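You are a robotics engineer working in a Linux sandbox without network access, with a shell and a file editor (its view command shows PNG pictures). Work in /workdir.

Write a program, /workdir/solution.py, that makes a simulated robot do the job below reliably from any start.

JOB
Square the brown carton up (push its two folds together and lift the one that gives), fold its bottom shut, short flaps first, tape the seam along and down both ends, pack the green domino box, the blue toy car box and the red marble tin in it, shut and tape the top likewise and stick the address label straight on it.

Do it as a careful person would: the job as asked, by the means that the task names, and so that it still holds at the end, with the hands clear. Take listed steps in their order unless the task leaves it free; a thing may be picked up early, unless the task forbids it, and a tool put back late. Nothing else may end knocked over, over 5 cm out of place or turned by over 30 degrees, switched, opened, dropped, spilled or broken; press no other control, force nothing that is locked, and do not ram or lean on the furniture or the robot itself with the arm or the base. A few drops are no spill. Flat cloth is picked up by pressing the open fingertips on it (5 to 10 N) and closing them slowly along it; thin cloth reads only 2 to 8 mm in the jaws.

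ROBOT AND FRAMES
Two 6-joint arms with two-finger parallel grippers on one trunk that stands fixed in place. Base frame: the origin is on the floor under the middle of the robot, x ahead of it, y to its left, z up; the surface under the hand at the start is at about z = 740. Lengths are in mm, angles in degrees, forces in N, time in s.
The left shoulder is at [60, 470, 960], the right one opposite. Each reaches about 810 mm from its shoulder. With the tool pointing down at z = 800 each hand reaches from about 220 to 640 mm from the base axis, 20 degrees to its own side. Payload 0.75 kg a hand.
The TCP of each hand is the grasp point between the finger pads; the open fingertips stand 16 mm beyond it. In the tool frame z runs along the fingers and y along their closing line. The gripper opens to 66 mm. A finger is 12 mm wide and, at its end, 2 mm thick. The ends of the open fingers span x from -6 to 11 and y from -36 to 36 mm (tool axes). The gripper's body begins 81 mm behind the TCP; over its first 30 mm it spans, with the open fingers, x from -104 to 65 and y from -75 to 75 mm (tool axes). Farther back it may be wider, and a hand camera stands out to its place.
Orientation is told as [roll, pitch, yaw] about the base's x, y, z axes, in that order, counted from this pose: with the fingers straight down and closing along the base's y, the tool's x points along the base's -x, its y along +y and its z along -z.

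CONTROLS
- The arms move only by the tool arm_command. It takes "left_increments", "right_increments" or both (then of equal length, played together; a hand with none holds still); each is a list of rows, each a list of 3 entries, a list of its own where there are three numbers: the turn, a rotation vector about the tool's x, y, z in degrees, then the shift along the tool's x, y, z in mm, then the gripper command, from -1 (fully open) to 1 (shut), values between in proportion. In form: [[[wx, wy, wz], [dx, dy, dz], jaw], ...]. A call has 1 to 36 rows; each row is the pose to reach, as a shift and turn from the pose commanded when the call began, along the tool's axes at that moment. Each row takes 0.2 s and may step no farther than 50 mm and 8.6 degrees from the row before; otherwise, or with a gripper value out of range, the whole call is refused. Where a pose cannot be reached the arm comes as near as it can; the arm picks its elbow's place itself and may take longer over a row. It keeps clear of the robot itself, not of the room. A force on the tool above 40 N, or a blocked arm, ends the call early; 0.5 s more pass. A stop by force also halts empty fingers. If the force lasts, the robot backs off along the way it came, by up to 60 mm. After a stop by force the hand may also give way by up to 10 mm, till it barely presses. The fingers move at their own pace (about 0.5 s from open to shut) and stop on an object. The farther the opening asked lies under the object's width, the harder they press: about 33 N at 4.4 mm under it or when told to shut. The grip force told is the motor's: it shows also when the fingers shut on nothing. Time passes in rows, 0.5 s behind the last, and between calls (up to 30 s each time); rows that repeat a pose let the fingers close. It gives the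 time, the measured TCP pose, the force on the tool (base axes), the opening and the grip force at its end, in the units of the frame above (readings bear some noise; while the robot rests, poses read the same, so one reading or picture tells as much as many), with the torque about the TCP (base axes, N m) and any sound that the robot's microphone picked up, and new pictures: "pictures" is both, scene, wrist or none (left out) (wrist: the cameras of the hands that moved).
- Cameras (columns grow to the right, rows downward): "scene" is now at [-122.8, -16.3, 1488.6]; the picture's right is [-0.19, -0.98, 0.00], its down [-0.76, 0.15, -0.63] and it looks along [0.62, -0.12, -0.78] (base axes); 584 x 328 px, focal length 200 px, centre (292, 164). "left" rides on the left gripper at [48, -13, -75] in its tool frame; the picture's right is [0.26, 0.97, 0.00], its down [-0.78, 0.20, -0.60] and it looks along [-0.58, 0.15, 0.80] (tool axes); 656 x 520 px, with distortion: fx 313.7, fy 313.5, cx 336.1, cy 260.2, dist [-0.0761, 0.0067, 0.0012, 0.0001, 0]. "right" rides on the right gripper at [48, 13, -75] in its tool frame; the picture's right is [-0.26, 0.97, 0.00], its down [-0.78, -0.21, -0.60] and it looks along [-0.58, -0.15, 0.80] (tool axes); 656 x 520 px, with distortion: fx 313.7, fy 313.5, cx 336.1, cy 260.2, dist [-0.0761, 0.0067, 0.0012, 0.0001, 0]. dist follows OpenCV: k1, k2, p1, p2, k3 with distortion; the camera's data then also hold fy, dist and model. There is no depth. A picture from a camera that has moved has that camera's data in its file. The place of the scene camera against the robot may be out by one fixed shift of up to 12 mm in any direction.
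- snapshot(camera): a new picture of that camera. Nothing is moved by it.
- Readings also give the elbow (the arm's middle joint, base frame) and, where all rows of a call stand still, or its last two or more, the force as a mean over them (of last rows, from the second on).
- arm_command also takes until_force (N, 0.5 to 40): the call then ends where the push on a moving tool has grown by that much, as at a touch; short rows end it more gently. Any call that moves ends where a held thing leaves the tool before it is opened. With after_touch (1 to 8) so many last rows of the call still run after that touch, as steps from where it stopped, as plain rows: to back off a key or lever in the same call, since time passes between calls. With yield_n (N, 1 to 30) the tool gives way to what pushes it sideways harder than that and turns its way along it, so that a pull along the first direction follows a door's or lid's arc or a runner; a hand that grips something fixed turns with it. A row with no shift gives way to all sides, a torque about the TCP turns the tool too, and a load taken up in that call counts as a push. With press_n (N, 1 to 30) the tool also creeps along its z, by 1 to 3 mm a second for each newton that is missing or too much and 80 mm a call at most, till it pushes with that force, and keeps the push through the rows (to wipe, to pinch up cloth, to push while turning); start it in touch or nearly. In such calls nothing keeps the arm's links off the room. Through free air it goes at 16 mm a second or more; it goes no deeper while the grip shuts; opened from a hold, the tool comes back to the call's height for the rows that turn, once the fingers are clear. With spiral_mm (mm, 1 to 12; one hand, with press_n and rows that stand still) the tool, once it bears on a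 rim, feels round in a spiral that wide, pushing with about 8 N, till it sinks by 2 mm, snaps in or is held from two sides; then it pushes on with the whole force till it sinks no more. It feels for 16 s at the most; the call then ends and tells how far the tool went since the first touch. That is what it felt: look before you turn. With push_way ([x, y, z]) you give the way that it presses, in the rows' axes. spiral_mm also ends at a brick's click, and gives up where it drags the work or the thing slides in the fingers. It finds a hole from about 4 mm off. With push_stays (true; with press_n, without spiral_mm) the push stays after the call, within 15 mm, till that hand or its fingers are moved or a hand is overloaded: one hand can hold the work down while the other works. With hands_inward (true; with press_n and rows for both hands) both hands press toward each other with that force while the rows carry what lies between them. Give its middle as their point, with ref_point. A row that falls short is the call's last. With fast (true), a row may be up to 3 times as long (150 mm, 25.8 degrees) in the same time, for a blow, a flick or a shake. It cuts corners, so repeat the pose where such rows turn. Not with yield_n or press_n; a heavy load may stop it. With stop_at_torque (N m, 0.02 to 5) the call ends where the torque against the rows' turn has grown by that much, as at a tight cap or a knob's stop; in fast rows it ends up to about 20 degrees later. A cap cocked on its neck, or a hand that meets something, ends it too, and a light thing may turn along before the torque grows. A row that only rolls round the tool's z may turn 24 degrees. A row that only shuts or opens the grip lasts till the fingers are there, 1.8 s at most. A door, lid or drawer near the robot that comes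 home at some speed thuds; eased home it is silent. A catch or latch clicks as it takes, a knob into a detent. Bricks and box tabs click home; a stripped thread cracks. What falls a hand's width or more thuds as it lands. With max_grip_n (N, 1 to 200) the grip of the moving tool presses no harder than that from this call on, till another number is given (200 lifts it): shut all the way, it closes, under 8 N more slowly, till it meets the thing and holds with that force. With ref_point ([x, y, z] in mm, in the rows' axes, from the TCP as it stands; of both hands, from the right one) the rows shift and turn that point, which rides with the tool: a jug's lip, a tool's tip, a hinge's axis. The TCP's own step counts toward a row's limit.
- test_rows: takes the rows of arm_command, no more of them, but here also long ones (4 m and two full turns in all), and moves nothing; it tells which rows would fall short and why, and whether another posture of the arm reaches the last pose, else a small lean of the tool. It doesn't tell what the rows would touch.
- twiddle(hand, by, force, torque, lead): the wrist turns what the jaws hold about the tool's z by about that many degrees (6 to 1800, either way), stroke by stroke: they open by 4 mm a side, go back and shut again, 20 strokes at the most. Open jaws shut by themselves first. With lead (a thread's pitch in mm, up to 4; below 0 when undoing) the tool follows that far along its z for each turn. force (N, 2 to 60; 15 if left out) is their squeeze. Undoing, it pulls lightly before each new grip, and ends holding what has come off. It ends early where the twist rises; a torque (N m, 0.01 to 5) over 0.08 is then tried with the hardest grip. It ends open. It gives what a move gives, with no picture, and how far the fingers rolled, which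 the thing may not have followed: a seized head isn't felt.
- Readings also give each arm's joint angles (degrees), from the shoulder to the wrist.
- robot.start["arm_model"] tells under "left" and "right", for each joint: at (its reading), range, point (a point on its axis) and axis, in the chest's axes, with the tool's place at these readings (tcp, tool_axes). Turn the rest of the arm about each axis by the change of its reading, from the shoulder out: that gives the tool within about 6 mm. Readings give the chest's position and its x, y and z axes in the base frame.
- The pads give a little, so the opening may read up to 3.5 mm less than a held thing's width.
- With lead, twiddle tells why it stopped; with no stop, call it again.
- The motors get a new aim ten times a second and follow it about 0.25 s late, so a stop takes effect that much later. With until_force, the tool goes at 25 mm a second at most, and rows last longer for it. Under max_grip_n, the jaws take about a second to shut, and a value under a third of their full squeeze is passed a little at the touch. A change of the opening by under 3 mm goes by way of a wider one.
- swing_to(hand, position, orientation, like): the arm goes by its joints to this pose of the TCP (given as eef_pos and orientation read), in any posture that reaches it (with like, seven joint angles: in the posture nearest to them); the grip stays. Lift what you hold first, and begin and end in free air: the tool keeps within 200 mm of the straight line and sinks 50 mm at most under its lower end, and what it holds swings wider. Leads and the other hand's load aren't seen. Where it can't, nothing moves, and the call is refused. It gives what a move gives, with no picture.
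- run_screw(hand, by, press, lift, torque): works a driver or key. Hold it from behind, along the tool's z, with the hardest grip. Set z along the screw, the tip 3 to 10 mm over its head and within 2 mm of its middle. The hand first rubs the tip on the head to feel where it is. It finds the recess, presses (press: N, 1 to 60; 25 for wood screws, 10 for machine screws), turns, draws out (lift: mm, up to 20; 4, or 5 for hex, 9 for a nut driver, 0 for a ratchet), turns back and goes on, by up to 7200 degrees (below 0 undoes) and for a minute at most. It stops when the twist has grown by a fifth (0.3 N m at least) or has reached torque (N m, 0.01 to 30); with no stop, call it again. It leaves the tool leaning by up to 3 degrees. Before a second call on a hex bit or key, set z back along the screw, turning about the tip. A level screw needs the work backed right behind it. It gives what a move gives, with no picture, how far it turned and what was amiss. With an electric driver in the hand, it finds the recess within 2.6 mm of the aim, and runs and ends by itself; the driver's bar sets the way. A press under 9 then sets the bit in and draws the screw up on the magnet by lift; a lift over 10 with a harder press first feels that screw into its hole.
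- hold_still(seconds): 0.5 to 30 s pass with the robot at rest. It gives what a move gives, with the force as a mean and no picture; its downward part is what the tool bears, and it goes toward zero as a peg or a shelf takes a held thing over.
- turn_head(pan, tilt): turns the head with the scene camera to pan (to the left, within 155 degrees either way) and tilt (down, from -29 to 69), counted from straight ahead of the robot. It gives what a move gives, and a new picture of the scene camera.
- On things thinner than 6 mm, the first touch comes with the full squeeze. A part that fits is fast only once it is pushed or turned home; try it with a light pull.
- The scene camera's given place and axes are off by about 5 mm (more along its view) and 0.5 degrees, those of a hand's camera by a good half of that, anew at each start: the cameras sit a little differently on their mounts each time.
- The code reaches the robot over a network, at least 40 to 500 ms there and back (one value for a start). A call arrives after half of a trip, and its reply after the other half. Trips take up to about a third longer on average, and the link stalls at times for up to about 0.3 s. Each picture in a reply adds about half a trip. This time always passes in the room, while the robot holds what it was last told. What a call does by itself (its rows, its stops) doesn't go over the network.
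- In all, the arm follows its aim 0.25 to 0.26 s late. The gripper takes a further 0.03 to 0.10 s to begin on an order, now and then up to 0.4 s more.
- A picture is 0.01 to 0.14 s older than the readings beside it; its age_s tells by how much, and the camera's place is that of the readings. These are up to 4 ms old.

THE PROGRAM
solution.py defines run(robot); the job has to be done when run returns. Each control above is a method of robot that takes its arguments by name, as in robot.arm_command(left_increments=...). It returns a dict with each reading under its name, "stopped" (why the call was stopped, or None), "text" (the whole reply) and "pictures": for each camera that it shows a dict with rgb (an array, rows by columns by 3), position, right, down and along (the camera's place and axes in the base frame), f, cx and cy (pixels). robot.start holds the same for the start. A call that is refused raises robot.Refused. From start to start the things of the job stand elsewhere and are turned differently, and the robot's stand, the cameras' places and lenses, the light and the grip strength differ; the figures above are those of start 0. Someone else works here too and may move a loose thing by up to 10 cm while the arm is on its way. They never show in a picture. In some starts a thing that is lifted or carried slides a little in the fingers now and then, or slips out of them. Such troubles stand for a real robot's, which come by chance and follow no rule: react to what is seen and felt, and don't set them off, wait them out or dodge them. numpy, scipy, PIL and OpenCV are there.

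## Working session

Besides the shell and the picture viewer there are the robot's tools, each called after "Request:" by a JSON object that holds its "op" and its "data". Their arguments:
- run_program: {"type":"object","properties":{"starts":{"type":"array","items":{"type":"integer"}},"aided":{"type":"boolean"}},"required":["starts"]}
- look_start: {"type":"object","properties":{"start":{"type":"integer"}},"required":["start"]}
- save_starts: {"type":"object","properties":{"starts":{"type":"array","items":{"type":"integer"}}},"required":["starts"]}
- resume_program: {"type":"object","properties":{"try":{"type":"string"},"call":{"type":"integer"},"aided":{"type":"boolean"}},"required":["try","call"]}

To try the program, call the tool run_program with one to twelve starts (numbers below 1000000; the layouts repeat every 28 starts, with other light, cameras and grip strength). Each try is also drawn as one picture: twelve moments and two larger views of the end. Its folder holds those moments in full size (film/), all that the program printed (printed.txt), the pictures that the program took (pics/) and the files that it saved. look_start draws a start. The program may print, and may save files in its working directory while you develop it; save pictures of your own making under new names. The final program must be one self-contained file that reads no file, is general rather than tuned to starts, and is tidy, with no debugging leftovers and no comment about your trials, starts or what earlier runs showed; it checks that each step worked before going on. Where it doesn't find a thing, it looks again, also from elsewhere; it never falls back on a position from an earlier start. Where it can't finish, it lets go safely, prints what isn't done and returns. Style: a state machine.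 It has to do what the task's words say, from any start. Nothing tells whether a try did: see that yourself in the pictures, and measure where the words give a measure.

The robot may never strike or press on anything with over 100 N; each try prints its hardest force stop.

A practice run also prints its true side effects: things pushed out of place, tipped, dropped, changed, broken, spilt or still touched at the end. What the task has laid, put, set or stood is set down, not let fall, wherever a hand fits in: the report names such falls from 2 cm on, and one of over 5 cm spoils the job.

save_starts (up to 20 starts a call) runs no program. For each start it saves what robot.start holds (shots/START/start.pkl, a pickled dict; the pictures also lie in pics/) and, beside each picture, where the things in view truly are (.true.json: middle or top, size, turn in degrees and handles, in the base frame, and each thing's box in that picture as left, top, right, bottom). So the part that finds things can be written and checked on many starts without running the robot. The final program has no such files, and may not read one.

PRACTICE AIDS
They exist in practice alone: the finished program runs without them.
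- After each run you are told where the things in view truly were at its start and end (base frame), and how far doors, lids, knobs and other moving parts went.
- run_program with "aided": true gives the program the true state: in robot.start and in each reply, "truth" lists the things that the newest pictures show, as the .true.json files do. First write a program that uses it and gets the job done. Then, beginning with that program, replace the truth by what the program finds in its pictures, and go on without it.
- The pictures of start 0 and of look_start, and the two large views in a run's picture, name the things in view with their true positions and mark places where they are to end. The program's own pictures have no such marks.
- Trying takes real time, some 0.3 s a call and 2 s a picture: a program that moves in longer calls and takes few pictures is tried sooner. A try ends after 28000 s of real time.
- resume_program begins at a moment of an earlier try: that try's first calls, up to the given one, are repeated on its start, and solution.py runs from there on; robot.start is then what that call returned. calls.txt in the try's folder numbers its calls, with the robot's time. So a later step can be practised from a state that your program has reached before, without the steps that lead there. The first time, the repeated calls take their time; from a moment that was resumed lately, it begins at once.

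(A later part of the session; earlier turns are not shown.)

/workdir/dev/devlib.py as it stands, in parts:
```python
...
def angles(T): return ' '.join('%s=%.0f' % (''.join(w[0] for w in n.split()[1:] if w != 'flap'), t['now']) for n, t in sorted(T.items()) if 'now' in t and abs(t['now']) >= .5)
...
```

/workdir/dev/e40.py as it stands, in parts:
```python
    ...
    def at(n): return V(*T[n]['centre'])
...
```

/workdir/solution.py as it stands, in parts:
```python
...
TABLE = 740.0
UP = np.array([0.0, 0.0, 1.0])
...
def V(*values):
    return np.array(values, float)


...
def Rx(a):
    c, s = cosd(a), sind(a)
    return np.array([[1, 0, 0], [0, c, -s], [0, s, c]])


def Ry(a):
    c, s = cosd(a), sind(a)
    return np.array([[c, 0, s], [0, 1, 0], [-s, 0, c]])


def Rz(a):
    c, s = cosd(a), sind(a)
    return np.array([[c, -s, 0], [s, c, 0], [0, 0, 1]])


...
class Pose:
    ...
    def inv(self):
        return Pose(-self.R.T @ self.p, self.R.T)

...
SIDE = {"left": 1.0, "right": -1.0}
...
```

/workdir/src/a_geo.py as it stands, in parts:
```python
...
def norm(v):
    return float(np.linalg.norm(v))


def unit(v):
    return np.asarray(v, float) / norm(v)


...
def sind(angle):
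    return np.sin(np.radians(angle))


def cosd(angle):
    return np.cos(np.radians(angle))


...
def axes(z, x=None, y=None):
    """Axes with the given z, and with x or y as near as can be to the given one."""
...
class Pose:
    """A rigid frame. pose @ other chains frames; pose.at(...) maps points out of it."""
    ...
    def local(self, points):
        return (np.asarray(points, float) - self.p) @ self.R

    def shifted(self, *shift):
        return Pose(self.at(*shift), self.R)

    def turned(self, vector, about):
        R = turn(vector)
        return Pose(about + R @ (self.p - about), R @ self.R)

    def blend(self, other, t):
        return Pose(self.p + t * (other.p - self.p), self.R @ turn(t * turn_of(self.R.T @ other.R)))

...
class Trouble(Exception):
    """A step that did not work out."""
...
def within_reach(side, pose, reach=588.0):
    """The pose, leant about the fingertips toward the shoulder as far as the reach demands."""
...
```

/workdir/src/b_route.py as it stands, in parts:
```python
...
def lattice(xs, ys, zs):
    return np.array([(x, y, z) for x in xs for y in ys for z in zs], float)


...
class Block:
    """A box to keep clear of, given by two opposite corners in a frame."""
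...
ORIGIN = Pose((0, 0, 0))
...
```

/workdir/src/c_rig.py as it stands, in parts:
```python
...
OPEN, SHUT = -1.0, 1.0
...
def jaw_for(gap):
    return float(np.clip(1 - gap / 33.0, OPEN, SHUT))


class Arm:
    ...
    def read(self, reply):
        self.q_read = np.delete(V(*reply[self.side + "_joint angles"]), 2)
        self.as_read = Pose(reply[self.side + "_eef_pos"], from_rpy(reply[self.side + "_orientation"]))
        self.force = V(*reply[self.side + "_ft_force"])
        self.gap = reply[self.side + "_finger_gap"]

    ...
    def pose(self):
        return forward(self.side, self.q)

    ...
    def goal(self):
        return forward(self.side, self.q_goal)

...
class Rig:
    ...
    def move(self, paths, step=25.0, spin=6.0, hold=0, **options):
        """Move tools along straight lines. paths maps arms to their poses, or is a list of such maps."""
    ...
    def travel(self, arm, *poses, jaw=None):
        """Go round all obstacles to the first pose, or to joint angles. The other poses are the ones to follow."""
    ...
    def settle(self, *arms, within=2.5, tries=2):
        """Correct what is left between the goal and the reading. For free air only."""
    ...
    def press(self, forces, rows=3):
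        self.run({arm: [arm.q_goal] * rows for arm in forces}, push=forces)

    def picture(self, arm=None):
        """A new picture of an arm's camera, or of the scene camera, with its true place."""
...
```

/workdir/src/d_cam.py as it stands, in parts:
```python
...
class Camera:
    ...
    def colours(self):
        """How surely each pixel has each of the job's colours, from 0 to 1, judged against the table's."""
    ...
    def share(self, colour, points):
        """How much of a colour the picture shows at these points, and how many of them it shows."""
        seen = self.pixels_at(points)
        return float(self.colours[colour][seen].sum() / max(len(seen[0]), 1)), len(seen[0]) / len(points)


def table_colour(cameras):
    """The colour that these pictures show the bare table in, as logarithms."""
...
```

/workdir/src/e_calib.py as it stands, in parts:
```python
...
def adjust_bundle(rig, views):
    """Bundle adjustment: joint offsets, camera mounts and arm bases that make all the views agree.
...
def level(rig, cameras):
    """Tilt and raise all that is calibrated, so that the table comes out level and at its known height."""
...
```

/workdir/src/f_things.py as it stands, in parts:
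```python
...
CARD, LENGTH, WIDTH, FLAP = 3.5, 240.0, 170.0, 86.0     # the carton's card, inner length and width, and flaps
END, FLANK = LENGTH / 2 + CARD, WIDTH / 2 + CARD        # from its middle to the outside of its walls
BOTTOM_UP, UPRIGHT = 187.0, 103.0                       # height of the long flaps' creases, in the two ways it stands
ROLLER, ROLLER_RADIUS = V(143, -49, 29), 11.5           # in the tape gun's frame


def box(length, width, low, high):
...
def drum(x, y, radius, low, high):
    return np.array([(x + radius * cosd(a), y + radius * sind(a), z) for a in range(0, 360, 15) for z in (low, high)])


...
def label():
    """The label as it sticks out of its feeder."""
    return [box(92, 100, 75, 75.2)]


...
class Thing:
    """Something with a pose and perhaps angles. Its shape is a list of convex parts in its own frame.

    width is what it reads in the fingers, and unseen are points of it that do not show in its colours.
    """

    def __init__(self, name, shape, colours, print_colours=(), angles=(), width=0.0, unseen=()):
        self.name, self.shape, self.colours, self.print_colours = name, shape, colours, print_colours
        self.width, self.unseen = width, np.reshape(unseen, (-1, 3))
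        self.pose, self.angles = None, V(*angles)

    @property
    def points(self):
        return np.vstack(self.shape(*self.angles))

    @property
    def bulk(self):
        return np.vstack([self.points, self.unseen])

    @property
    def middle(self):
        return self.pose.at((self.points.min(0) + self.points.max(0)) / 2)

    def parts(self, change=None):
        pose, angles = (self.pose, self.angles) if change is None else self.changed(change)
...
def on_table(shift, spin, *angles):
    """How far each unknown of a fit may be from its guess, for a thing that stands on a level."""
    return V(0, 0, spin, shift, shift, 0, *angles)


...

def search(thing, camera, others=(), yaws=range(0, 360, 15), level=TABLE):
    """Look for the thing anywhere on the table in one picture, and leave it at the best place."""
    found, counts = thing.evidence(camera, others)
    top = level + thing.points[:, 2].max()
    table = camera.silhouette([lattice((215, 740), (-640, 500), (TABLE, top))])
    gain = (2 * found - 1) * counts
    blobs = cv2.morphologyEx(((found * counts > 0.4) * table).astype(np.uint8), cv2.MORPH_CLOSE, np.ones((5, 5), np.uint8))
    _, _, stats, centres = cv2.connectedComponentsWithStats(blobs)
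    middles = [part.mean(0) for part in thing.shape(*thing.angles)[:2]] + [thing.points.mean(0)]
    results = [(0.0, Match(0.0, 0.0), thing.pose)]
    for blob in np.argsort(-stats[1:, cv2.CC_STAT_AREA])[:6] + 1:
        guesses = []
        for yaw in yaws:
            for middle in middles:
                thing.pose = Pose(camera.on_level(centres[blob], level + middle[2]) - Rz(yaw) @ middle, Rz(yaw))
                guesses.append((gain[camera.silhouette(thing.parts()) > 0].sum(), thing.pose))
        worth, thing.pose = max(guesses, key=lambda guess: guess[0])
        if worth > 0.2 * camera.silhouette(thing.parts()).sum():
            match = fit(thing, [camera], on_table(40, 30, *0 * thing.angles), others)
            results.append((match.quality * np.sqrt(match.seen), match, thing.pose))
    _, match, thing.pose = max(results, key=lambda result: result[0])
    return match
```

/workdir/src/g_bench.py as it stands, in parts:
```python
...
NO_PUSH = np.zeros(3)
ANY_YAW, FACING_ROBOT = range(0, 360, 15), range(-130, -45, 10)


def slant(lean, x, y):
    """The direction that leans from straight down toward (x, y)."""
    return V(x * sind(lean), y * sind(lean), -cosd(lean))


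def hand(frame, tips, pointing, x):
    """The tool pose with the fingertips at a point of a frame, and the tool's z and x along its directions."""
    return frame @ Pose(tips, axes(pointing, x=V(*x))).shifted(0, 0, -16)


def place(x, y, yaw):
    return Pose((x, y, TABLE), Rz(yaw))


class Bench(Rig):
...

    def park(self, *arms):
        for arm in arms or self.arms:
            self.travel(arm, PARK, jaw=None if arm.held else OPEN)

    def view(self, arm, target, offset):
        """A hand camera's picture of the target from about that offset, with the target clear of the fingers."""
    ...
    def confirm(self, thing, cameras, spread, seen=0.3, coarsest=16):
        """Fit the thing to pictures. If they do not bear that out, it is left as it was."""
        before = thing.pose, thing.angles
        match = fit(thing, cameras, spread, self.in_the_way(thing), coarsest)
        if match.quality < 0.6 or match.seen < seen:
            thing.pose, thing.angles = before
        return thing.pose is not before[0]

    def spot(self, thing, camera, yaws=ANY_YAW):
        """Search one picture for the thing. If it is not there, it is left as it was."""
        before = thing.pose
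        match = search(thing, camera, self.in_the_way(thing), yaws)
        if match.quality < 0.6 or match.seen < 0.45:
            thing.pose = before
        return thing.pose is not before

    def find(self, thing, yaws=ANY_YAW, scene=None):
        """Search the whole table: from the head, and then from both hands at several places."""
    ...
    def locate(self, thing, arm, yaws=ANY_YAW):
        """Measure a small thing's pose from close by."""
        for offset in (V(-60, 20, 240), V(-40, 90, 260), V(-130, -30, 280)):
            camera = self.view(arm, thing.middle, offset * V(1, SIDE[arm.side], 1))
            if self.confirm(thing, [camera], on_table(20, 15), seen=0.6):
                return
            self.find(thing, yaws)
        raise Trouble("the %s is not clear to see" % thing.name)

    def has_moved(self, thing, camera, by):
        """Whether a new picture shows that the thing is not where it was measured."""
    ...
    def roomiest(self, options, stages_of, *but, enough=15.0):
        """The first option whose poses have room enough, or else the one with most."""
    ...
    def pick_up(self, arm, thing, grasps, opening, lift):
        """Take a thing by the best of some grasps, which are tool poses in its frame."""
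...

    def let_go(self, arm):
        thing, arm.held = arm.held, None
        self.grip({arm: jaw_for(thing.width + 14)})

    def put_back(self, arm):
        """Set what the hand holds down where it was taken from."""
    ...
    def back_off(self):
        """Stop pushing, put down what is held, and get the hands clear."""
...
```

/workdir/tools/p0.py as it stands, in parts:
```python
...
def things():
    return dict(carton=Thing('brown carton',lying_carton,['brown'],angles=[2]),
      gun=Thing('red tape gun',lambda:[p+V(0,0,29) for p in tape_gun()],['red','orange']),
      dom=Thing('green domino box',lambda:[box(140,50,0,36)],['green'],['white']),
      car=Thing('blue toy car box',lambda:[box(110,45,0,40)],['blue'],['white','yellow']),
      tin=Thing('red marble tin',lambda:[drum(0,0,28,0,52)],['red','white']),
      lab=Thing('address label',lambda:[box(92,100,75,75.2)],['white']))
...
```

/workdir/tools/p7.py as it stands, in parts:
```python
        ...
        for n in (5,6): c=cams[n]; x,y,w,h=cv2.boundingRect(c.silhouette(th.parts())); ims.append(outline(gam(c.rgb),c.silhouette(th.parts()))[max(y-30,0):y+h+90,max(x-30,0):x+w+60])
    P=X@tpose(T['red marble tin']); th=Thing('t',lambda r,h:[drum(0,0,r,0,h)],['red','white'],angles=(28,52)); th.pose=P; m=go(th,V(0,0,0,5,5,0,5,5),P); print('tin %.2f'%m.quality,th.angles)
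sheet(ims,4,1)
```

```bash
cd /workdir; cp -r src /workdir/dev/src_v1; cat > src/h_job.py <<'EOF'

# ---------------------------------------------------------------- the job

FOLDING_PLACE = place(370, -60, -90)        # both hands reach the carton's ends from above
PACKING_PLACE = place(380, -60, -36)        # both hands reach the long walls, and inside
TAPING_PLACE = place(410, -78, -42)         # the gun, low at the near end, clears the robot's stand
BACK_OF_TABLE = Block(ORIGIN, (700, -500, 0), (1000, 400, 1030))
ALL_LOOSE_THINGS = Block(ORIGIN, (0, -800, 0), (1000, 800, 825))

# How a thing goes into the carton: the hand's lean and its grip along the thing, the thing's place along the
# carton, and its sideways tilt on entering and on landing. The tilt keeps the wide gripper between the flaps.
# All goes to the near end, so that the far flap can be folded right in.
Packing = namedtuple("Packing", "thing arm lean grip along entering landing")


class Job(Bench):
    """The state machine. Each state acts, checks what came of it, and gives the next state."""

    def __init__(self, robot):
        super().__init__(robot)
        self.carton = Thing("carton", lying_carton, ["brown"], angles=[2])
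        self.gun = Thing("tape gun", tape_gun, ["red", "orange"], width=22, unseen=drum(*ROLLER[:2], 13, 0, 58))
        self.label = Thing("label", label, ["white"], yaws=range(-130, -45, 10),
                           unseen=lattice((-60, 60), (-27, 92), (0, 75)))
        dominoes = Thing("domino box", partial(cuboid, 140, 50, 36), ["green"], ["white"], width=49)
        car = Thing("toy car box", partial(cuboid, 110, 45, 40), ["blue"], ["white", "yellow"], width=44)
        marbles = Thing("marble tin", tin, ["red", "white"], width=55)
        self.things = [self.carton, self.gun, dominoes, car, self.label, marbles]
        self.to_pack = [Packing(dominoes, self.left, 15, 18, -30, -27, -27),
                        Packing(car, self.left, 20, 15, -11, 15, 3),
                        Packing(marbles, self.right, -22, 0, -82, 22, 22)]
        self.carton.yaws = self.label.yaws
        self.doubts = [20]                  # how far the carton's angles may be from what is expected
        self.crease = BOTTOM_UP
        self.failed, self.tries = None, Counter()

    # ------------------------------------------------------------ getting to know the cell

    def calibrate(self):
        self.fences = [BACK_OF_TABLE, ALL_LOOSE_THINGS]
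        self.park()
        views = [View(self.picture(), None, None)]
        for arm in self.arms:
            for q in CALIBRATION_VIEWS:
                self.travel(arm, q)
                views.append(View(self.picture(arm), arm, arm.q))
            self.park(arm)
        shared = adjust_bundle(self, views)
        for owner, arm in ((self, None), (self.left, self.left), (self.right, self.right)):
            cameras = [view.camera for view in views if view.arm is arm]
            owner.table_colour = table_colour(cameras)
            for camera in cameras:
                camera.table_colour = owner.table_colour
        level(self, [view.camera for view in views[1:]])
        if np.sum(shared[1:] < 15) > 4:
            raise Trouble("the cameras share too little to be calibrated")
        return "survey"

    def survey(self):
        scene = self.picture()
        for thing in self.things:
            self.find(thing, scene)
        self.fences = [BACK_OF_TABLE]
        self.look_at_carton()
        return "lift_fold"

    def expect(self, pose, *angles):
        self.carton.pose, self.carton.angles = pose, V(*angles)

    def look_at_carton(self):
        """Measure the carton's pose and angles from both sides."""
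        for offset in (V(-80, 230, 330), V(-30, 180, 380), V(-140, 260, 300)):
            cameras = [self.view(arm, self.carton.middle, offset * V(1, SIDE[arm.side], 1)) for arm in self.free_arms]
            if self.confirm(self.carton, cameras + [self.picture()], on_table(25, 12, *self.doubts), coarsest=32):
                return
            self.carton.yaws = self.carton.pose.yaw + np.arange(-80, 81, 10)
            self.find(self.carton)
        raise Trouble("the carton is not as expected")

    def approach(self, stages, jaw):
        """Bring hands to the first of the stages that they are to pass, and see that the carton has stayed put."""
        for arm in stages[0]:
            self.travel(arm, *(stage[arm] for stage in stages), jaw=jaw)
        self.settle(*stages[0])
        self.check_carton()

    def check_carton(self):
        if self.has_moved(self.carton, self.picture(), 16):
            raise Trouble("the carton has been moved")

    # ------------------------------------------------------------ squaring the carton

    def squaring(self, flat, angle):
        """Where the tube lies at this angle. It slides along as it opens, so that the left hand has room to lean."""
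        return flat.shifted(0.75 * WIDTH * (1 - cosd(angle)), 0, 0)

    def behind_fold(self, tube, angle, away=0):
        """The left hand against the fold that stays on the table, leaning clear of the rising wall."""
        lean = np.interp(angle, (30, 60, 88), (14, 26, 50))
        return hand(tube, (-LENGTH / 2 - 6 * cosd(lean) - away, 0, 11 * sind(lean) - 3), slant(lean, 1, 0), (-1, 0, 0))

    def lift_fold(self):
        """Push the two folds together and lift the one that gives, far enough for the creases to take a set."""
        if self.carton.angles[0] > 11:
            return "square"
        left, right, flat = self.left, self.right, self.carton.pose
        along = flat.R[:, 0]

        def hands(angle, away=0, rise=0):
            tube = self.squaring(flat, angle)
            fold = (LENGTH / 2 + WIDTH * cosd(angle) + CARD * sind(angle) + 6 + away, 0, max(WIDTH * sind(angle) - 5, 1))
            return {left: self.behind_fold(tube, angle, away) + rise * UP,
                    right: hand(tube, fold, slant(14, -1, 0), (1, 0, 0)) + rise * UP}

        def bend(*stages):
            for angle, force in stages:
                self.move(hands(angle), step=6, spin=3, push={left: force * along, right: -force * along})

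        for arm in self.arms:
            self.travel(arm, hands(0, 8, 70)[arm], hands(0)[arm], hands(80)[arm], jaw=SHUT)
        self.move(hands(0, 8, 22))
        self.settle(left, right, within=1.5)
        self.check_carton()
        self.move([hands(0, 8), hands(0)], step=5)
        self.press({left: 29 * along, right: -29 * along}, rows=8)
        span = norm(right.tips - left.tips)
        bend((9, 29), (18, 22), (25, 16), (32, 12))
        rest = 18 if span - norm(right.tips - left.tips) > 7 else 0
        if rest:
            bend((40, 9), (55, 6), (70, 4), (80, 3), (65, 3), (50, 2), (35, 1), (18, 0))
        else:
            bend((18, 8), (0, 0))
        self.move([hands(rest, 10), hands(rest, 12, 70)], step=10)
        self.expect(self.squaring(flat, rest), rest + 2)
        self.look_at_carton()
        if self.carton.angles[0] <= 11:
            raise Trouble("the fold did not give")
        return "square"

    def square(self):
        """Bend the tube on past square, so that it springs back to square."""
        start = self.carton.angles[0]
        if start > 83:
            return "stand_up"
        if start <= 11:
            return "lift_fold"
        left, right, first = self.left, self.right, self.carton.pose
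        flat = first.shifted(-0.75 * WIDTH * (1 - cosd(start)), 0, 0)

        def tube(angle):
            return self.squaring(flat, min(angle, 88)) if start < 60 else first

        def corner(angle, depth, away=0):
            """The open right hand round the rising fold, its upper finger that deep in the top wall."""
            rise, wall = np.interp(angle, (90, 135), (45, 56)), V(cosd(angle), 0, sind(angle))
            fold = V(LENGTH / 2, 0, CARD) + WIDTH * wall + CARD * V(wall[2], 0, -wall[0])
            below = (66 * cosd(rise) + depth - CARD * (1 + wall[0])) / wall[2] if angle > 78 else np.interp(angle, (20, 78), (22, 46))
            lower = fold - below * (wall if angle > rise else V(cosd(rise), 0, sind(rise)))
            return hand(tube(angle), lower + V(away - 33 * sind(rise), 0, 33 * cosd(rise)), slant(90 - rise, -1, 0), (0, -1, 0))

        def holder(angle, away=0):
            return self.behind_fold(tube(angle), angle, away)

        most = 137 + 5 * self.tries["square"]
        self.travel(right, corner(start, -10, 35) + 50 * UP, corner(start, 0), corner(most, 6), jaw=OPEN)
        self.travel(left, holder(start, 8) + 60 * UP, holder(start), holder(88), jaw=SHUT)
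        self.move({left: holder(start, 8) + 15 * UP, right: corner(start, -10, 35)})
        self.settle(left, right)
        self.check_carton()
        self.move({left: [holder(start, 8), holder(start)], right: [corner(start, -10, 18), corner(start, -10)]}, step=6)
        self.move([{left: holder(angle), right: corner(angle, 4)} for angle in np.linspace(start, 88, 12)], step=8, spin=4)
        self.expect(tube(88), 88)
        self.move({right: corner(90, 11)}, step=3)
        self.move({left: [left.goal.shifted(0, 0, -20), left.goal.shifted(0, 0, -110) + 40 * UP]}, step=12)
        self.park(left)
        self.move({right: [corner(angle, np.interp(angle, (90, 115), (11, 6))) for angle in np.linspace(90, most, 12)]}, step=8)
        self.move({right: [corner(angle, -3) for angle in np.linspace(most, 84, 12)]}, step=8)
        self.move({right: [corner(84, -15, 15), corner(84, -15, 60) + 40 * UP]}, step=10)
        self.look_at_carton()
        if self.carton.angles[0] <= 83:
            raise Trouble("the carton does not stay square")
        return "stand_up"

    # ------------------------------------------------------------ turning the carton between both hands

    def carry(self, hands, way):
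        """Squeeze the carton between the hands, take it along a way of frames and tilts, and let go."""
        left, right = self.arms
        stages = [hands(*stop) for stop in way]

        def beside(stop, away, rise):
            return {arm: pose + rise * UP for arm, pose in hands(*stop, away).items()}

        def squeeze(stage):
            inward = 8 * unit(stage[right].p - stage[left].p)
            return {left: inward, right: -inward}

        self.approach([beside(way[0], 28, 20)] + stages, jaw_for(42))
        self.move([beside(way[0], 12, 0), stages[0]], step=6)
        self.press(squeeze(stages[0]))
        if norm(right.pose.p - left.pose.p) < norm(stages[0][right].p - stages[0][left].p) - 12:
            raise Trouble("the carton is not between the hands")
        self.move(stages[1], step=7, spin=4)
        self.move(stages[2:-1], spin=5, push=squeeze(stages[-1]))
        self.move(stages[-1], step=5)
        self.press({left: NO_PUSH, right: NO_PUSH})
        self.move([beside(way[-1], 14, 8), beside(way[-1], 40, 70)], step=10)

    def stand_up(self):
        """Tip the tube onto its top end, so that the bottom flaps point up."""
        def hands(frame, tilt, away=0):
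            return {arm: hand(frame, (end * (END + away + 6 * sind(tilt)), 0, 0), slant(90 - tilt, -end, 0), (0, 0, -1))
                    for arm, end in zip(self.arms, (-1, 1))}

        lying = self.carton.pose.shifted(0, -18, 88)
        standing = FOLDING_PLACE @ Pose((0, 0, 152), Rx(-90))
        tilt = self.roomiest((30, 38, 22, 14), lambda t: [hands(lying, t, 28), hands(lying, t)], self.carton)
        turning = [((lying + 110 * UP).blend(standing + 46 * UP, t), 0) for t in np.linspace(0.2, 1, 5)]
        self.carry(hands, [(lying, tilt), (lying + 80 * UP, 0)] + turning + [(standing + 15 * UP, 0), (standing, 0)])
        self.carton.shape, self.doubts = partial(standing_carton, BOTTOM_UP), [5, 15, 15, 15, 15]
        self.expect(FOLDING_PLACE, 0, 0, 0, 0, 0)
        self.look_at_carton()
        return "fold_bottom_ends"

    def turn_over(self):
        """Roll the carton over between the hands, onto its taped bottom."""
        def hands(frame, tilt, away=0):
            return {arm: hand(frame @ Pose((0, 0, 0), Ry(twist)), (0, side * (FLANK + away + 6 * sind(abs(tilt))), 0),
                              slant(90 - tilt, 0, -side), UP) for arm, side, twist in zip(self.arms, (1, -1), (0, 15))}

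        start, end = self.carton.pose + 137 * UP, PACKING_PLACE @ Pose((0, 0, 52), Ry(180))
        rolling = [(Pose(PACKING_PLACE.p + 215 * UP, Rz(-22) @ Ry(-angle)), 0) for angle in range(0, 181, 15)]
        self.carry(hands, [(start, 38), (start + 30 * UP, 30)] + rolling + [(end + 15 * UP, -36), (end - 3 * UP, -36)])
        self.crease, self.carton.shape, self.doubts = UPRIGHT, partial(standing_carton, UPRIGHT), [0, 15, 15, 15, 15]
        self.expect(PACKING_PLACE, 0, 0, 0, 0, 0)
        self.look_at_carton()
        return "pack"

    # ------------------------------------------------------------ folding the flaps

    def over_end(self, frame, along, rise):
        """An open hand over an end of the carton, its fingers one behind the other along it."""
        return hand(frame, (along, 20, self.crease - 4 + rise), slant(15, 0, 1), (0, -1, 0))

    def behind_short_flap(self, end, angle, away=0):
        """The inner finger behind a short flap, so that the outer one stays outside the wall."""
        out = np.interp(angle, (0, 24, 90), (18, 4, 2)) + away
        along = END + 31.5 - 50 * sind(angle) + out * cosd(angle)
        return self.over_end(self.carton.pose, end * along, 50 * cosd(angle) + 2 * sind(angle))

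    def pinch_ends(self, ends, goal=None):
        """Pinch short flaps against their walls: from there they spring back to level. Shift the carton by them."""
        def hands(frame, along, rise):
            return {arm: self.over_end(frame, end * along, rise) for arm, end in ends.items()}

        start = self.carton.pose
        self.move(hands(start, END - 6, -30), jaws={arm: [jaw_for(14)] for arm in ends}, step=4, hold=2)
        if goal:
            self.move([hands(start.blend(goal, t), END - 6, -30) for t in np.linspace(0, 1, 13)[1:]])
            self.carton.pose = goal
        self.move(hands(self.carton.pose, END - 12, -30), jaws={arm: [jaw_for(40)] for arm in ends}, hold=1)
        self.move([hands(self.carton.pose, END - 12, 30), hands(self.carton.pose, END + 35, 70)], step=10)

    def behind_long_flap(self, arm, along, angle, away=0):
        side, (lean, half, x) = SIDE[arm.side], (28, 8, (0, -1, 0)) if arm is self.left else (35, 2, (-1, 0, 0))
        flap = self.carton.pose @ Pose((along, side * (FLANK - CARD / 2), self.crease), Rx(side * angle))
        tips = flap.at(0, side * (CARD / 2 + away + half * max(cosd(angle + lean), 0)), np.interp(angle, (45, 90), (56, 50)))
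        return within_reach(arm.side, hand(self.carton.pose, self.carton.pose.local(tips), slant(lean, 0, -side), x))

    def fold_long(self, arms, along, start=0.0):
        """Fold long flaps down with shut fingers, and keep them pressed."""
        arcs = [{arm: self.behind_long_flap(arm, along, angle) for arm in arms} for angle in np.linspace(start, 92, 11)]
        self.approach([{arm: self.behind_long_flap(arm, along, start, 25 + start / 2) for arm in arms}] + arcs, SHUT)
        self.move(arcs, step=10)
        self.press({arm: -14 * UP for arm in arms})
        self.expect(self.carton.pose, 0, 90, 90, *(90 if arm in arms else self.carton.angles[3 + (arm is self.left)]
                                                   for arm in (self.right, self.left)))
        if max(self.carton.pose.local(arm.tips)[2] for arm in arms) > self.crease + 16:
            raise Trouble("a long flap does not go down")

    def release_long(self, arms, along):
        arcs = [{arm: self.behind_long_flap(arm, along, angle, away) for arm in arms}
                for angle, away in ((85, 4), (60, 4), (35, 6), (30, 50))]
        self.move(arcs[0], push={arm: NO_PUSH for arm in arms})
        self.move(arcs[1:], step=12)

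    def fold_bottom_ends(self):
        ends = {self.left: -1, self.right: 1}
        arcs = [{arm: self.behind_short_flap(end, angle) for arm, end in ends.items()} for angle in range(0, 127, 9)]
        self.approach([{arm: self.behind_short_flap(end, 0, 20) for arm, end in ends.items()}] + arcs, OPEN)
        self.move(arcs, step=10)
        self.pinch_ends(ends, PACKING_PLACE)
        self.expect(PACKING_PLACE, 0, 40, 40, 0, 0)
        self.look_at_carton()
        if min(self.carton.angles[1:3]) < 30:
            raise Trouble("a short flap stands up again")
        self.carton.angles[1:3], self.doubts = 95, [3, 0, 0, 20, 20]
        return "fold_bottom_sides"

    def fold_bottom_sides(self):
        """Fold both long flaps at once, so that the light carton is not pushed away."""
        self.fold_long(self.arms, -30)
        self.release_long(self.arms, -30)
        self.check_folded()
        return "hold_shut"

    def check_folded(self):
        self.expect(self.carton.pose, 0, 90, 90, 44, 44)
        self.doubts = [3 * (self.crease == BOTTOM_UP), 0, 0, 20, 20]
        self.look_at_carton()
        if min(self.carton.angles[3:]) < 28:
            raise Trouble("a long flap stands up again")

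    def fold_top(self):
        """The left hand holds the near flap down and steadies the carton, till a long flap lies over the short ones."""
        left, right = self.arms

        def near(angle, away=0):
            flap = Pose((CARD / 2 - END, 65, self.crease - 4), Ry(angle))
            tips = flap.at(-CARD / 2 - away - 9 * abs(cosd(angle + 52)), 0, np.interp(angle, (30, 90), (52, 44)))
            return hand(self.carton.pose, tips, slant(52, 1, 0), (-1, 0, 0))

        arcs = [{left: near(min(angle, 104)), right: self.behind_short_flap(1, angle)} for angle in range(0, 127, 9)]
        self.approach([{left: near(0, 22), right: self.behind_short_flap(1, 0, 20)}] + arcs, OPEN)
        self.move(arcs[:11], step=10)
        self.move(arcs[11:], step=10, push={left: -5 * UP})
        self.pinch_ends({right: 1})
        self.grip({left: jaw_for(48)})
        self.expect(self.carton.pose, 0, 95, 95, *self.carton.angles[3:])
        self.fold_long([right], -60)
        self.grip({left: OPEN})
        self.move({left: left.goal.shifted(0, 0, -85)}, step=12, push={left: NO_PUSH})
        self.fold_long([left], -60)
        self.release_long(self.arms, -60)
        self.check_folded()
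        return "shift"

    def shift(self):
        """Slide the carton away from the robot's stand."""
        def behind(frame, away=0, rise=0):
            return hand(frame, (-END - 5.5 - away, 0, 78 + rise), slant(28, 1, 0), (-1, 0, 0))

        start = self.carton.pose
        if TAPING_PLACE.local(start.p)[0] < -10:
            self.approach([{self.left: behind(start, 15)}, {self.left: behind(TAPING_PLACE)}], OPEN)
            self.move({self.left: [behind(start), behind(TAPING_PLACE)]}, step=6, hold=2)
            self.move({self.left: [behind(TAPING_PLACE, 15), behind(TAPING_PLACE, 15, 90)]})
            self.carton.pose = TAPING_PLACE
            self.look_at_carton()
        if TAPING_PLACE.local(self.carton.pose.p)[0] < -10:
            raise Trouble("the carton did not slide")
        return "hold_shut"

    # ------------------------------------------------------------ taping

    def hold_shut(self):
        """The right hand presses its long flap flat, and the left one takes both over, astride the seam."""
        left, right = self.arms

        def astride(across, rise, lean):
            return hand(self.carton.pose, (-75, across, self.crease + rise), slant(lean, 1, 0), (-1, 0, 0))

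        self.locate(self.gun, right)
        self.fold_long([right], 30, self.carton.angles[3])
        self.travel(left, astride(16, 100, 25), astride(0, 0, 34), jaw=OPEN)
        self.settle(left)
        self.move({left: [astride(16, 45, 30), astride(0, 4, 34)]}, step=8, push={left: -8 * UP})
        self.press({left: -22 * UP}, rows=4)
        self.move({right: right.goal.shifted(0, 0, -70)}, step=12, push={right: NO_PUSH})
        self.expect(self.carton.pose, self.carton.angles[0], 90, 90, 85, 85)
        self.look_at_carton()
        if self.carton.pose.local(left.tips)[2] > self.crease + 16 or min(self.carton.angles[3:]) < 60:
            raise Trouble("the flaps are not held down")
        self.carton.angles[3:] = 90
        return "fetch_gun"

    def fetch_gun(self):
        self.pick_up(self.right, self.gun, [hand(ORIGIN, (-28, -17, 7), slant(36, 1, 0), (1, 0, 0))], 44, GUN_WEIGHT)
        return "tape"

    def tape(self):
        """Roll tape up the far wall, along the seam and down the near wall, and cut it by pitching the gun."""
        left, right, carton = self.left, self.right, self.carton.pose
        top, wall = self.crease + CARD / 2, END + ROLLER_RADIUS
        foot = max(top - 62, 52)

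        def tool(along, height, pitch):
            return carton @ Pose((along, 0, height), Ry(pitch) @ Rx(90)) @ Pose(-ROLLER) @ right.hold.inv()

        def roll(along, height, pitch, push_along, push_up, **options):
            """Take the roller there while it pushes. Gives where it has got to."""
            push = carton.R @ V(push_along, 0, push_up + GUN_WEIGHT)
            self.move({right: tool(along, height, pitch)}, push={right: push}, **{"step": 6, "spin": 4, **options})
            return carton.local(self.gun.pose.at(ROLLER))[::2]

        self.travel(right, tool(wall + 25, top + 30, 135), tool(wall, foot, 135), tool(wall, top, 120), tool(0, top, 90),
                    tool(-wall, top, 38), tool(-wall, foot, 28))
        self.check_hold(right)
        roll(wall + 25, foot + 20, 135, 0, 0, step=25)
        roll(wall, foot + 20, 135, 0, 0)
        far, _ = roll(wall, foot + 20, 135, -8, 0, hold=2)
        roll(far, foot - 2, 135, -8, -3, hold=1)
        roll(far, foot + 18, 135, -8, 3)
        roll(far, top - 5, 135, -8, 3)
        for extra in (2, 7, 12, 17):
            if roll(far - 3, top + ROLLER_RADIUS + extra, 135, -6, 3)[1] > top + ROLLER_RADIUS - 4:
                break
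        roll(END - 14, top + ROLLER_RADIUS + 1, 120, -3, -7)
        _, height = roll(80, top + ROLLER_RADIUS, 100, -3, -10)
        roll(15, height, 95, -3, -10)
        self.hold_aside()
        roll(-50, height, 85, -3, -10)
        roll(10 - END, height, 60, -3, -10)
        for extra in (2, 7, 12, 17):
            if roll(-wall - extra, height - 3, 38, -3, -8)[0] < 4 - wall:
                break
        roll(-wall - 1, top - 14, 26, 5, -3)
        near, _ = roll(-wall, top - 30, 28, 8, -3)
        roll(near, foot + 2, 32, 8, -3, hold=1)
        roll(near, foot, 40, 6, 0, spin=3)
        roll(near, foot, 58, 6, 0, spin=2)
        roll(-wall - 24, foot + 2, 55, 0, 0)
        self.move({right: tool(-wall - 34, top + 60, 55)})
        self.press({left: NO_PUSH}, rows=2)
        self.move({left: left.goal.shifted(0, 0, -80)})
        self.put_back(right)
        return "check_tape"

    def hold_aside(self):
        """Move the left hand out of the gun's way, and let it hold the carton from beside the tape."""
        left = self.left
        beside = hand(self.carton.pose, (-30, 66, self.crease + 4), slant(38, cosd(50), -sind(50)), (-cosd(50), sind(50), 0))
        self.press({left: NO_PUSH}, rows=2)
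        self.move({left: left.goal + 25 * UP}, jaws={left: [SHUT]})
        self.move({left: [beside + 23 * UP, beside]})
        self.press({left: -22 * UP})

    def check_tape(self):
        """The flaps have to stay flat, and tape has to show on the seam and down both walls."""
        self.look_at_carton()
        carton, top = self.carton.pose, self.crease + CARD / 2
        shares = []
        for end in (-1, 1):
            eye = carton.R @ V(90 * end, -70, 160)
            camera = self.view(self.right, carton.at(end * END, 0, top - 10), eye)
            shares += [camera.share("orange", carton.at(lattice(xs, np.linspace(-12, 12, 7), zs)))[0]
                       for xs, zs in (([end * END], top - np.linspace(8, 32, 7)), (end * np.linspace(20, 110, 16), [top]))]
        if min(self.carton.angles[3:]) < 70 or min(shares) < 0.5:
            self.failed = "hold_shut"
            raise Trouble("the seam is not taped")
        self.carton.angles[3:], self.doubts = 90, [0] * 5
        return "turn_over" if self.crease == BOTTOM_UP else "stick_label"

    # ------------------------------------------------------------ packing

    def pack(self):
        thing, arm, lean, grip, along, entering, landing = self.to_pack[0]
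        size = np.ptp(thing.points, axis=0)
        grasps = [hand(Pose((0, 0, size[2]), Rz(yaw)), (grip, 0, -16), slant(lean, 1, 0), (-1, 0, 0))
                  for yaw in (range(0, 360, 20) if size[0] < 66 else (0, 180))]
        self.pick_up(arm, thing, grasps, 66, 1.5)
        carton, (right_flap, left_flap) = self.carton.pose, self.carton.angles[3:]
        between_flaps = FLAP / 2 * (sind(right_flap) - sind(left_flap)) + (0, 4, -4, 7)[self.tries["pack"] % 4]

        def lowered(height):
            """The tool when the thing is that far above the carton's floor."""
            tilt = np.interp(height, (8, 55), (landing, entering))
            tool = Pose((0, 0, 0), Rx(tilt) @ axes(slant(lean, 1, 0), x=V(-1, 0, 0)))
            load = tool.at(arm.load)
            return carton @ (tool + V(along - load[:, 0].mean(), between_flaps - tool.at(0, 0, -75)[1],
                                      2 * CARD + height - load[:, 2].min()))

        self.travel(arm, within_reach(arm.side, lowered(215)), lowered(150), lowered(0))
        self.check_hold(arm)
        self.settle(arm)
        self.check_carton()
        self.move({arm: within_reach(arm.side, lowered(150))}, step=15)
        self.settle(arm)
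        heights = [110, 85, 60, 35, 10]
        for i, height in enumerate(heights):
            self.move({arm: lowered(height)}, step=10)
            if arm.pose.p[2] - arm.goal.p[2] > 13:
                self.move({arm: [within_reach(arm.side, lowered(h)) for h in heights[i::-1] + [150, 215]]}, step=15)
                raise Trouble("something is in the way of the %s" % thing.name)
        self.move({arm: lowered(-1)}, step=4, push={arm: NO_PUSH})
        way_out = [arm.goal.shifted(0, 0, -18)] + [within_reach(arm.side, lowered(h)) for h in (55, 110, 150, 190)]
        self.let_go(arm)
        self.move({arm: way_out}, step=12)
        return "check_packed"

    def check_packed(self):
        thing, arm = self.to_pack[0][:2]
        self.things.remove(thing)
        self.to_pack.pop(0)
        self.look_at_carton()
        return "pack" if self.to_pack else "fold_top"

    # ------------------------------------------------------------ the label

    def stick_label(self):
        """Pinch the label's free edge, peel it off, lay its other edge on the carton and press it on."""
        left, right, sticker = self.left, self.right, self.label

        def pinch(frame, twist, back=0):
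            tool = Pose((0, -36, 72), Rx(-25) @ Rz(twist) @ axes(V(0, 1, 0), x=V(1, 0, 0)))
            return frame @ tool.shifted(0, 0, -16 - back)

        def presser(along, rise):
            return hand(top, (along, 0, rise), slant(20, -0.9, 0.44), (-1, 0, 0))

        top = self.carton.pose.shifted(0, -8, self.crease + CARD / 2)
        laid = top @ Pose((8, 0, 36 - 72), Rz(-90))
        self.locate(sticker, left)
        feeder = sticker.pose
        twist = self.roomiest((0, 10, -10, 18, -18, 26, -26, 34, -34),
                              lambda t: [{left: pinch(feeder, t, back)} for back in (45, 0)], sticker, enough=24)
        self.travel(left, pinch(feeder, twist, 45), pinch(feeder, twist), jaw=jaw_for(30))
        self.settle(left, within=1.5)
        self.move({left: pinch(feeder, twist)}, step=6)
        self.settle(left, within=1.5)
        self.grip({left: SHUT})
        self.move({left: pinch(feeder.shifted(0, 0, 15), twist)}, step=3)
        self.move({left: pinch(feeder.shifted(0, -15, 45), twist)}, step=5)
        self.move({left: pinch(feeder.shifted(0, -45, 120), twist)}, step=10)
        self.travel(left, pinch(laid + 75 * UP, twist), pinch(laid, twist))
        self.move({left: pinch(laid + 20 * UP, twist)}, step=10)
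        self.settle(left, within=1.5)
        self.move({left: pinch(laid, twist)}, step=4)
        self.travel(right, presser(32, 35), presser(32, 0), jaw=jaw_for(50))
        self.move({right: presser(32, 1)}, step=6)
        self.press({right: -8 * UP})
        self.move({left: left.goal + 5 * UP}, jaws={left: [jaw_for(12)]}, hold=2)
        self.move({left: pinch(laid + 5 * UP, twist, 30)}, step=4)
        self.move({left: left.goal.shifted(0, 0, -40) + 70 * UP})
        self.park(left)
        for along in (0, -34):
            self.move({right: [right.goal + 30 * UP, presser(along, 30)]}, push={right: NO_PUSH})
            self.move({right: presser(along, 1)}, step=6)
            self.press({right: -8 * UP})
        self.move({right: right.goal + 60 * UP}, push={right: NO_PUSH})
        return "check_label"

    def check_label(self):
        top = self.carton.pose.shifted(0, -8, self.crease + CARD / 2)
        camera = self.view(self.right, top.p, V(-20, -40, 220))
        self.park()
        return "done"
EOF
cat > src/y_run.py <<'EOF'

    # ------------------------------------------------------------ running the states

    def recover(self):
        """Get clear, see how the carton stands, and take up the step that failed."""
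        self.back_off()
        if self.failed not in ("calibrate", "survey"):
            self.look_at_carton()
        return {"fetch_gun": "hold_shut", "tape": "check_tape"}.get(self.failed, self.failed)

    def work(self, state):
        while state != "done":
            try:
                state = getattr(self, state)()
            except (Trouble, self.robot.Refused) as trouble:
                print("%s: %s" % (state, trouble))
                self.tries[state] += 1
                if self.tries[state] > 3:
                    print("Not done:", state)
                    return
                self.failed, state = self.failed if state == "recover" else state, "recover"


def run(robot):
    Job(robot).work("calibrate")
EOF
python3 - <<'EOF'
import re
p='/workdir/src/f_things.py'; s=open(p).read()
s=s.replace('''    width is what it reads in the fingers, and unseen are points of it that do not show in its colours.
    """

    def __init__(self, name, shape, colours, print_colours=(), angles=(), width=0.0, unseen=()):''','''    width is what it reads in the fingers, unseen are points of it that do not show in its colours,
    and yaws are the ways it may be turned.
    """

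    def __init__(self, name, shape, colours, print_colours=(), angles=(), width=0.0, unseen=(), yaws=range(0, 360, 15)):''')
s=s.replace("self.width, self.unseen = width, np.reshape(unseen, (-1, 3))","self.width, self.unseen, self.yaws = width, np.reshape(unseen, (-1, 3)), yaws")
s=s.replace("def search(thing, camera, others=(), yaws=range(0, 360, 15), level=TABLE):","def search(thing, camera, others=(), level=TABLE):")
s=s.replace("        for yaw in yaws:\n","        for yaw in thing.yaws:\n")
s=s.replace("# in the tape gun's frame\n","# in the tape gun's frame\nGUN_WEIGHT = 3.5\n")
open(p,'w').write(s)
p='/workdir/src/g_bench.py'; s=open(p).read()
s=s.replace("ANY_YAW, FACING_ROBOT = range(0, 360, 15), range(-130, -45, 10)\n","")
s=s.replace(", yaws=ANY_YAW","").replace(", yaws)",")")
s=s.replace('''    def park(self, *arms):
        for arm in arms or self.arms:''','''    @property
    def free_arms(self):
        return [arm for arm in self.arms if not arm.push.any()]

    def park(self, *arms):
        for arm in arms or self.free_arms:''')
s=s.replace('''            if self.spot(thing, self.view(arm, V(x, y, TABLE), V(-60, 60 * SIDE[arm.side], 430))):
                return
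            self.park(arm)''','''            if arm in self.free_arms:
                if self.spot(thing, self.view(arm, V(x, y, TABLE), V(-60, 60 * SIDE[arm.side], 430))):
                    return
                self.park(arm)''')
s=s.replace('''        """Measure a small thing's pose from close by."""
''','''        """Measure a small thing's pose from close by."""
        if not thing.pose:
            self.find(thing)
''')
s=s.replace('''    def let_go(self, arm):''','''    def check_hold(self, arm):
        """See whether the thing has slid in the fingers, and allow for that."""

    def let_go(self, arm):''')
open(p,'w').write(s)
EOF
grep -n "yaws" src/*.py
```

```text
src/f_things.py:64:    and yaws are the ways it may be turned.
src/f_things.py:67:    def __init__(self, name, shape, colours, print_colours=(), angles=(), width=0.0, unseen=(), yaws=range(0, 360, 15)):
src/f_things.py:69:        self.width, self.unseen, self.yaws = width, np.reshape(unseen, (-1, 3)), yaws
src/f_things.py:176:        for yaw in thing.yaws:
src/h_job.py:23:        self.label = Thing("label", label, ["white"], yaws=range(-130, -45, 10),
src/h_job.py:32:        self.carton.yaws = self.label.yaws
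src/h_job.py:76:            self.carton.yaws = self.carton.pose.yaw + np.arange(-80, 81, 10)
```

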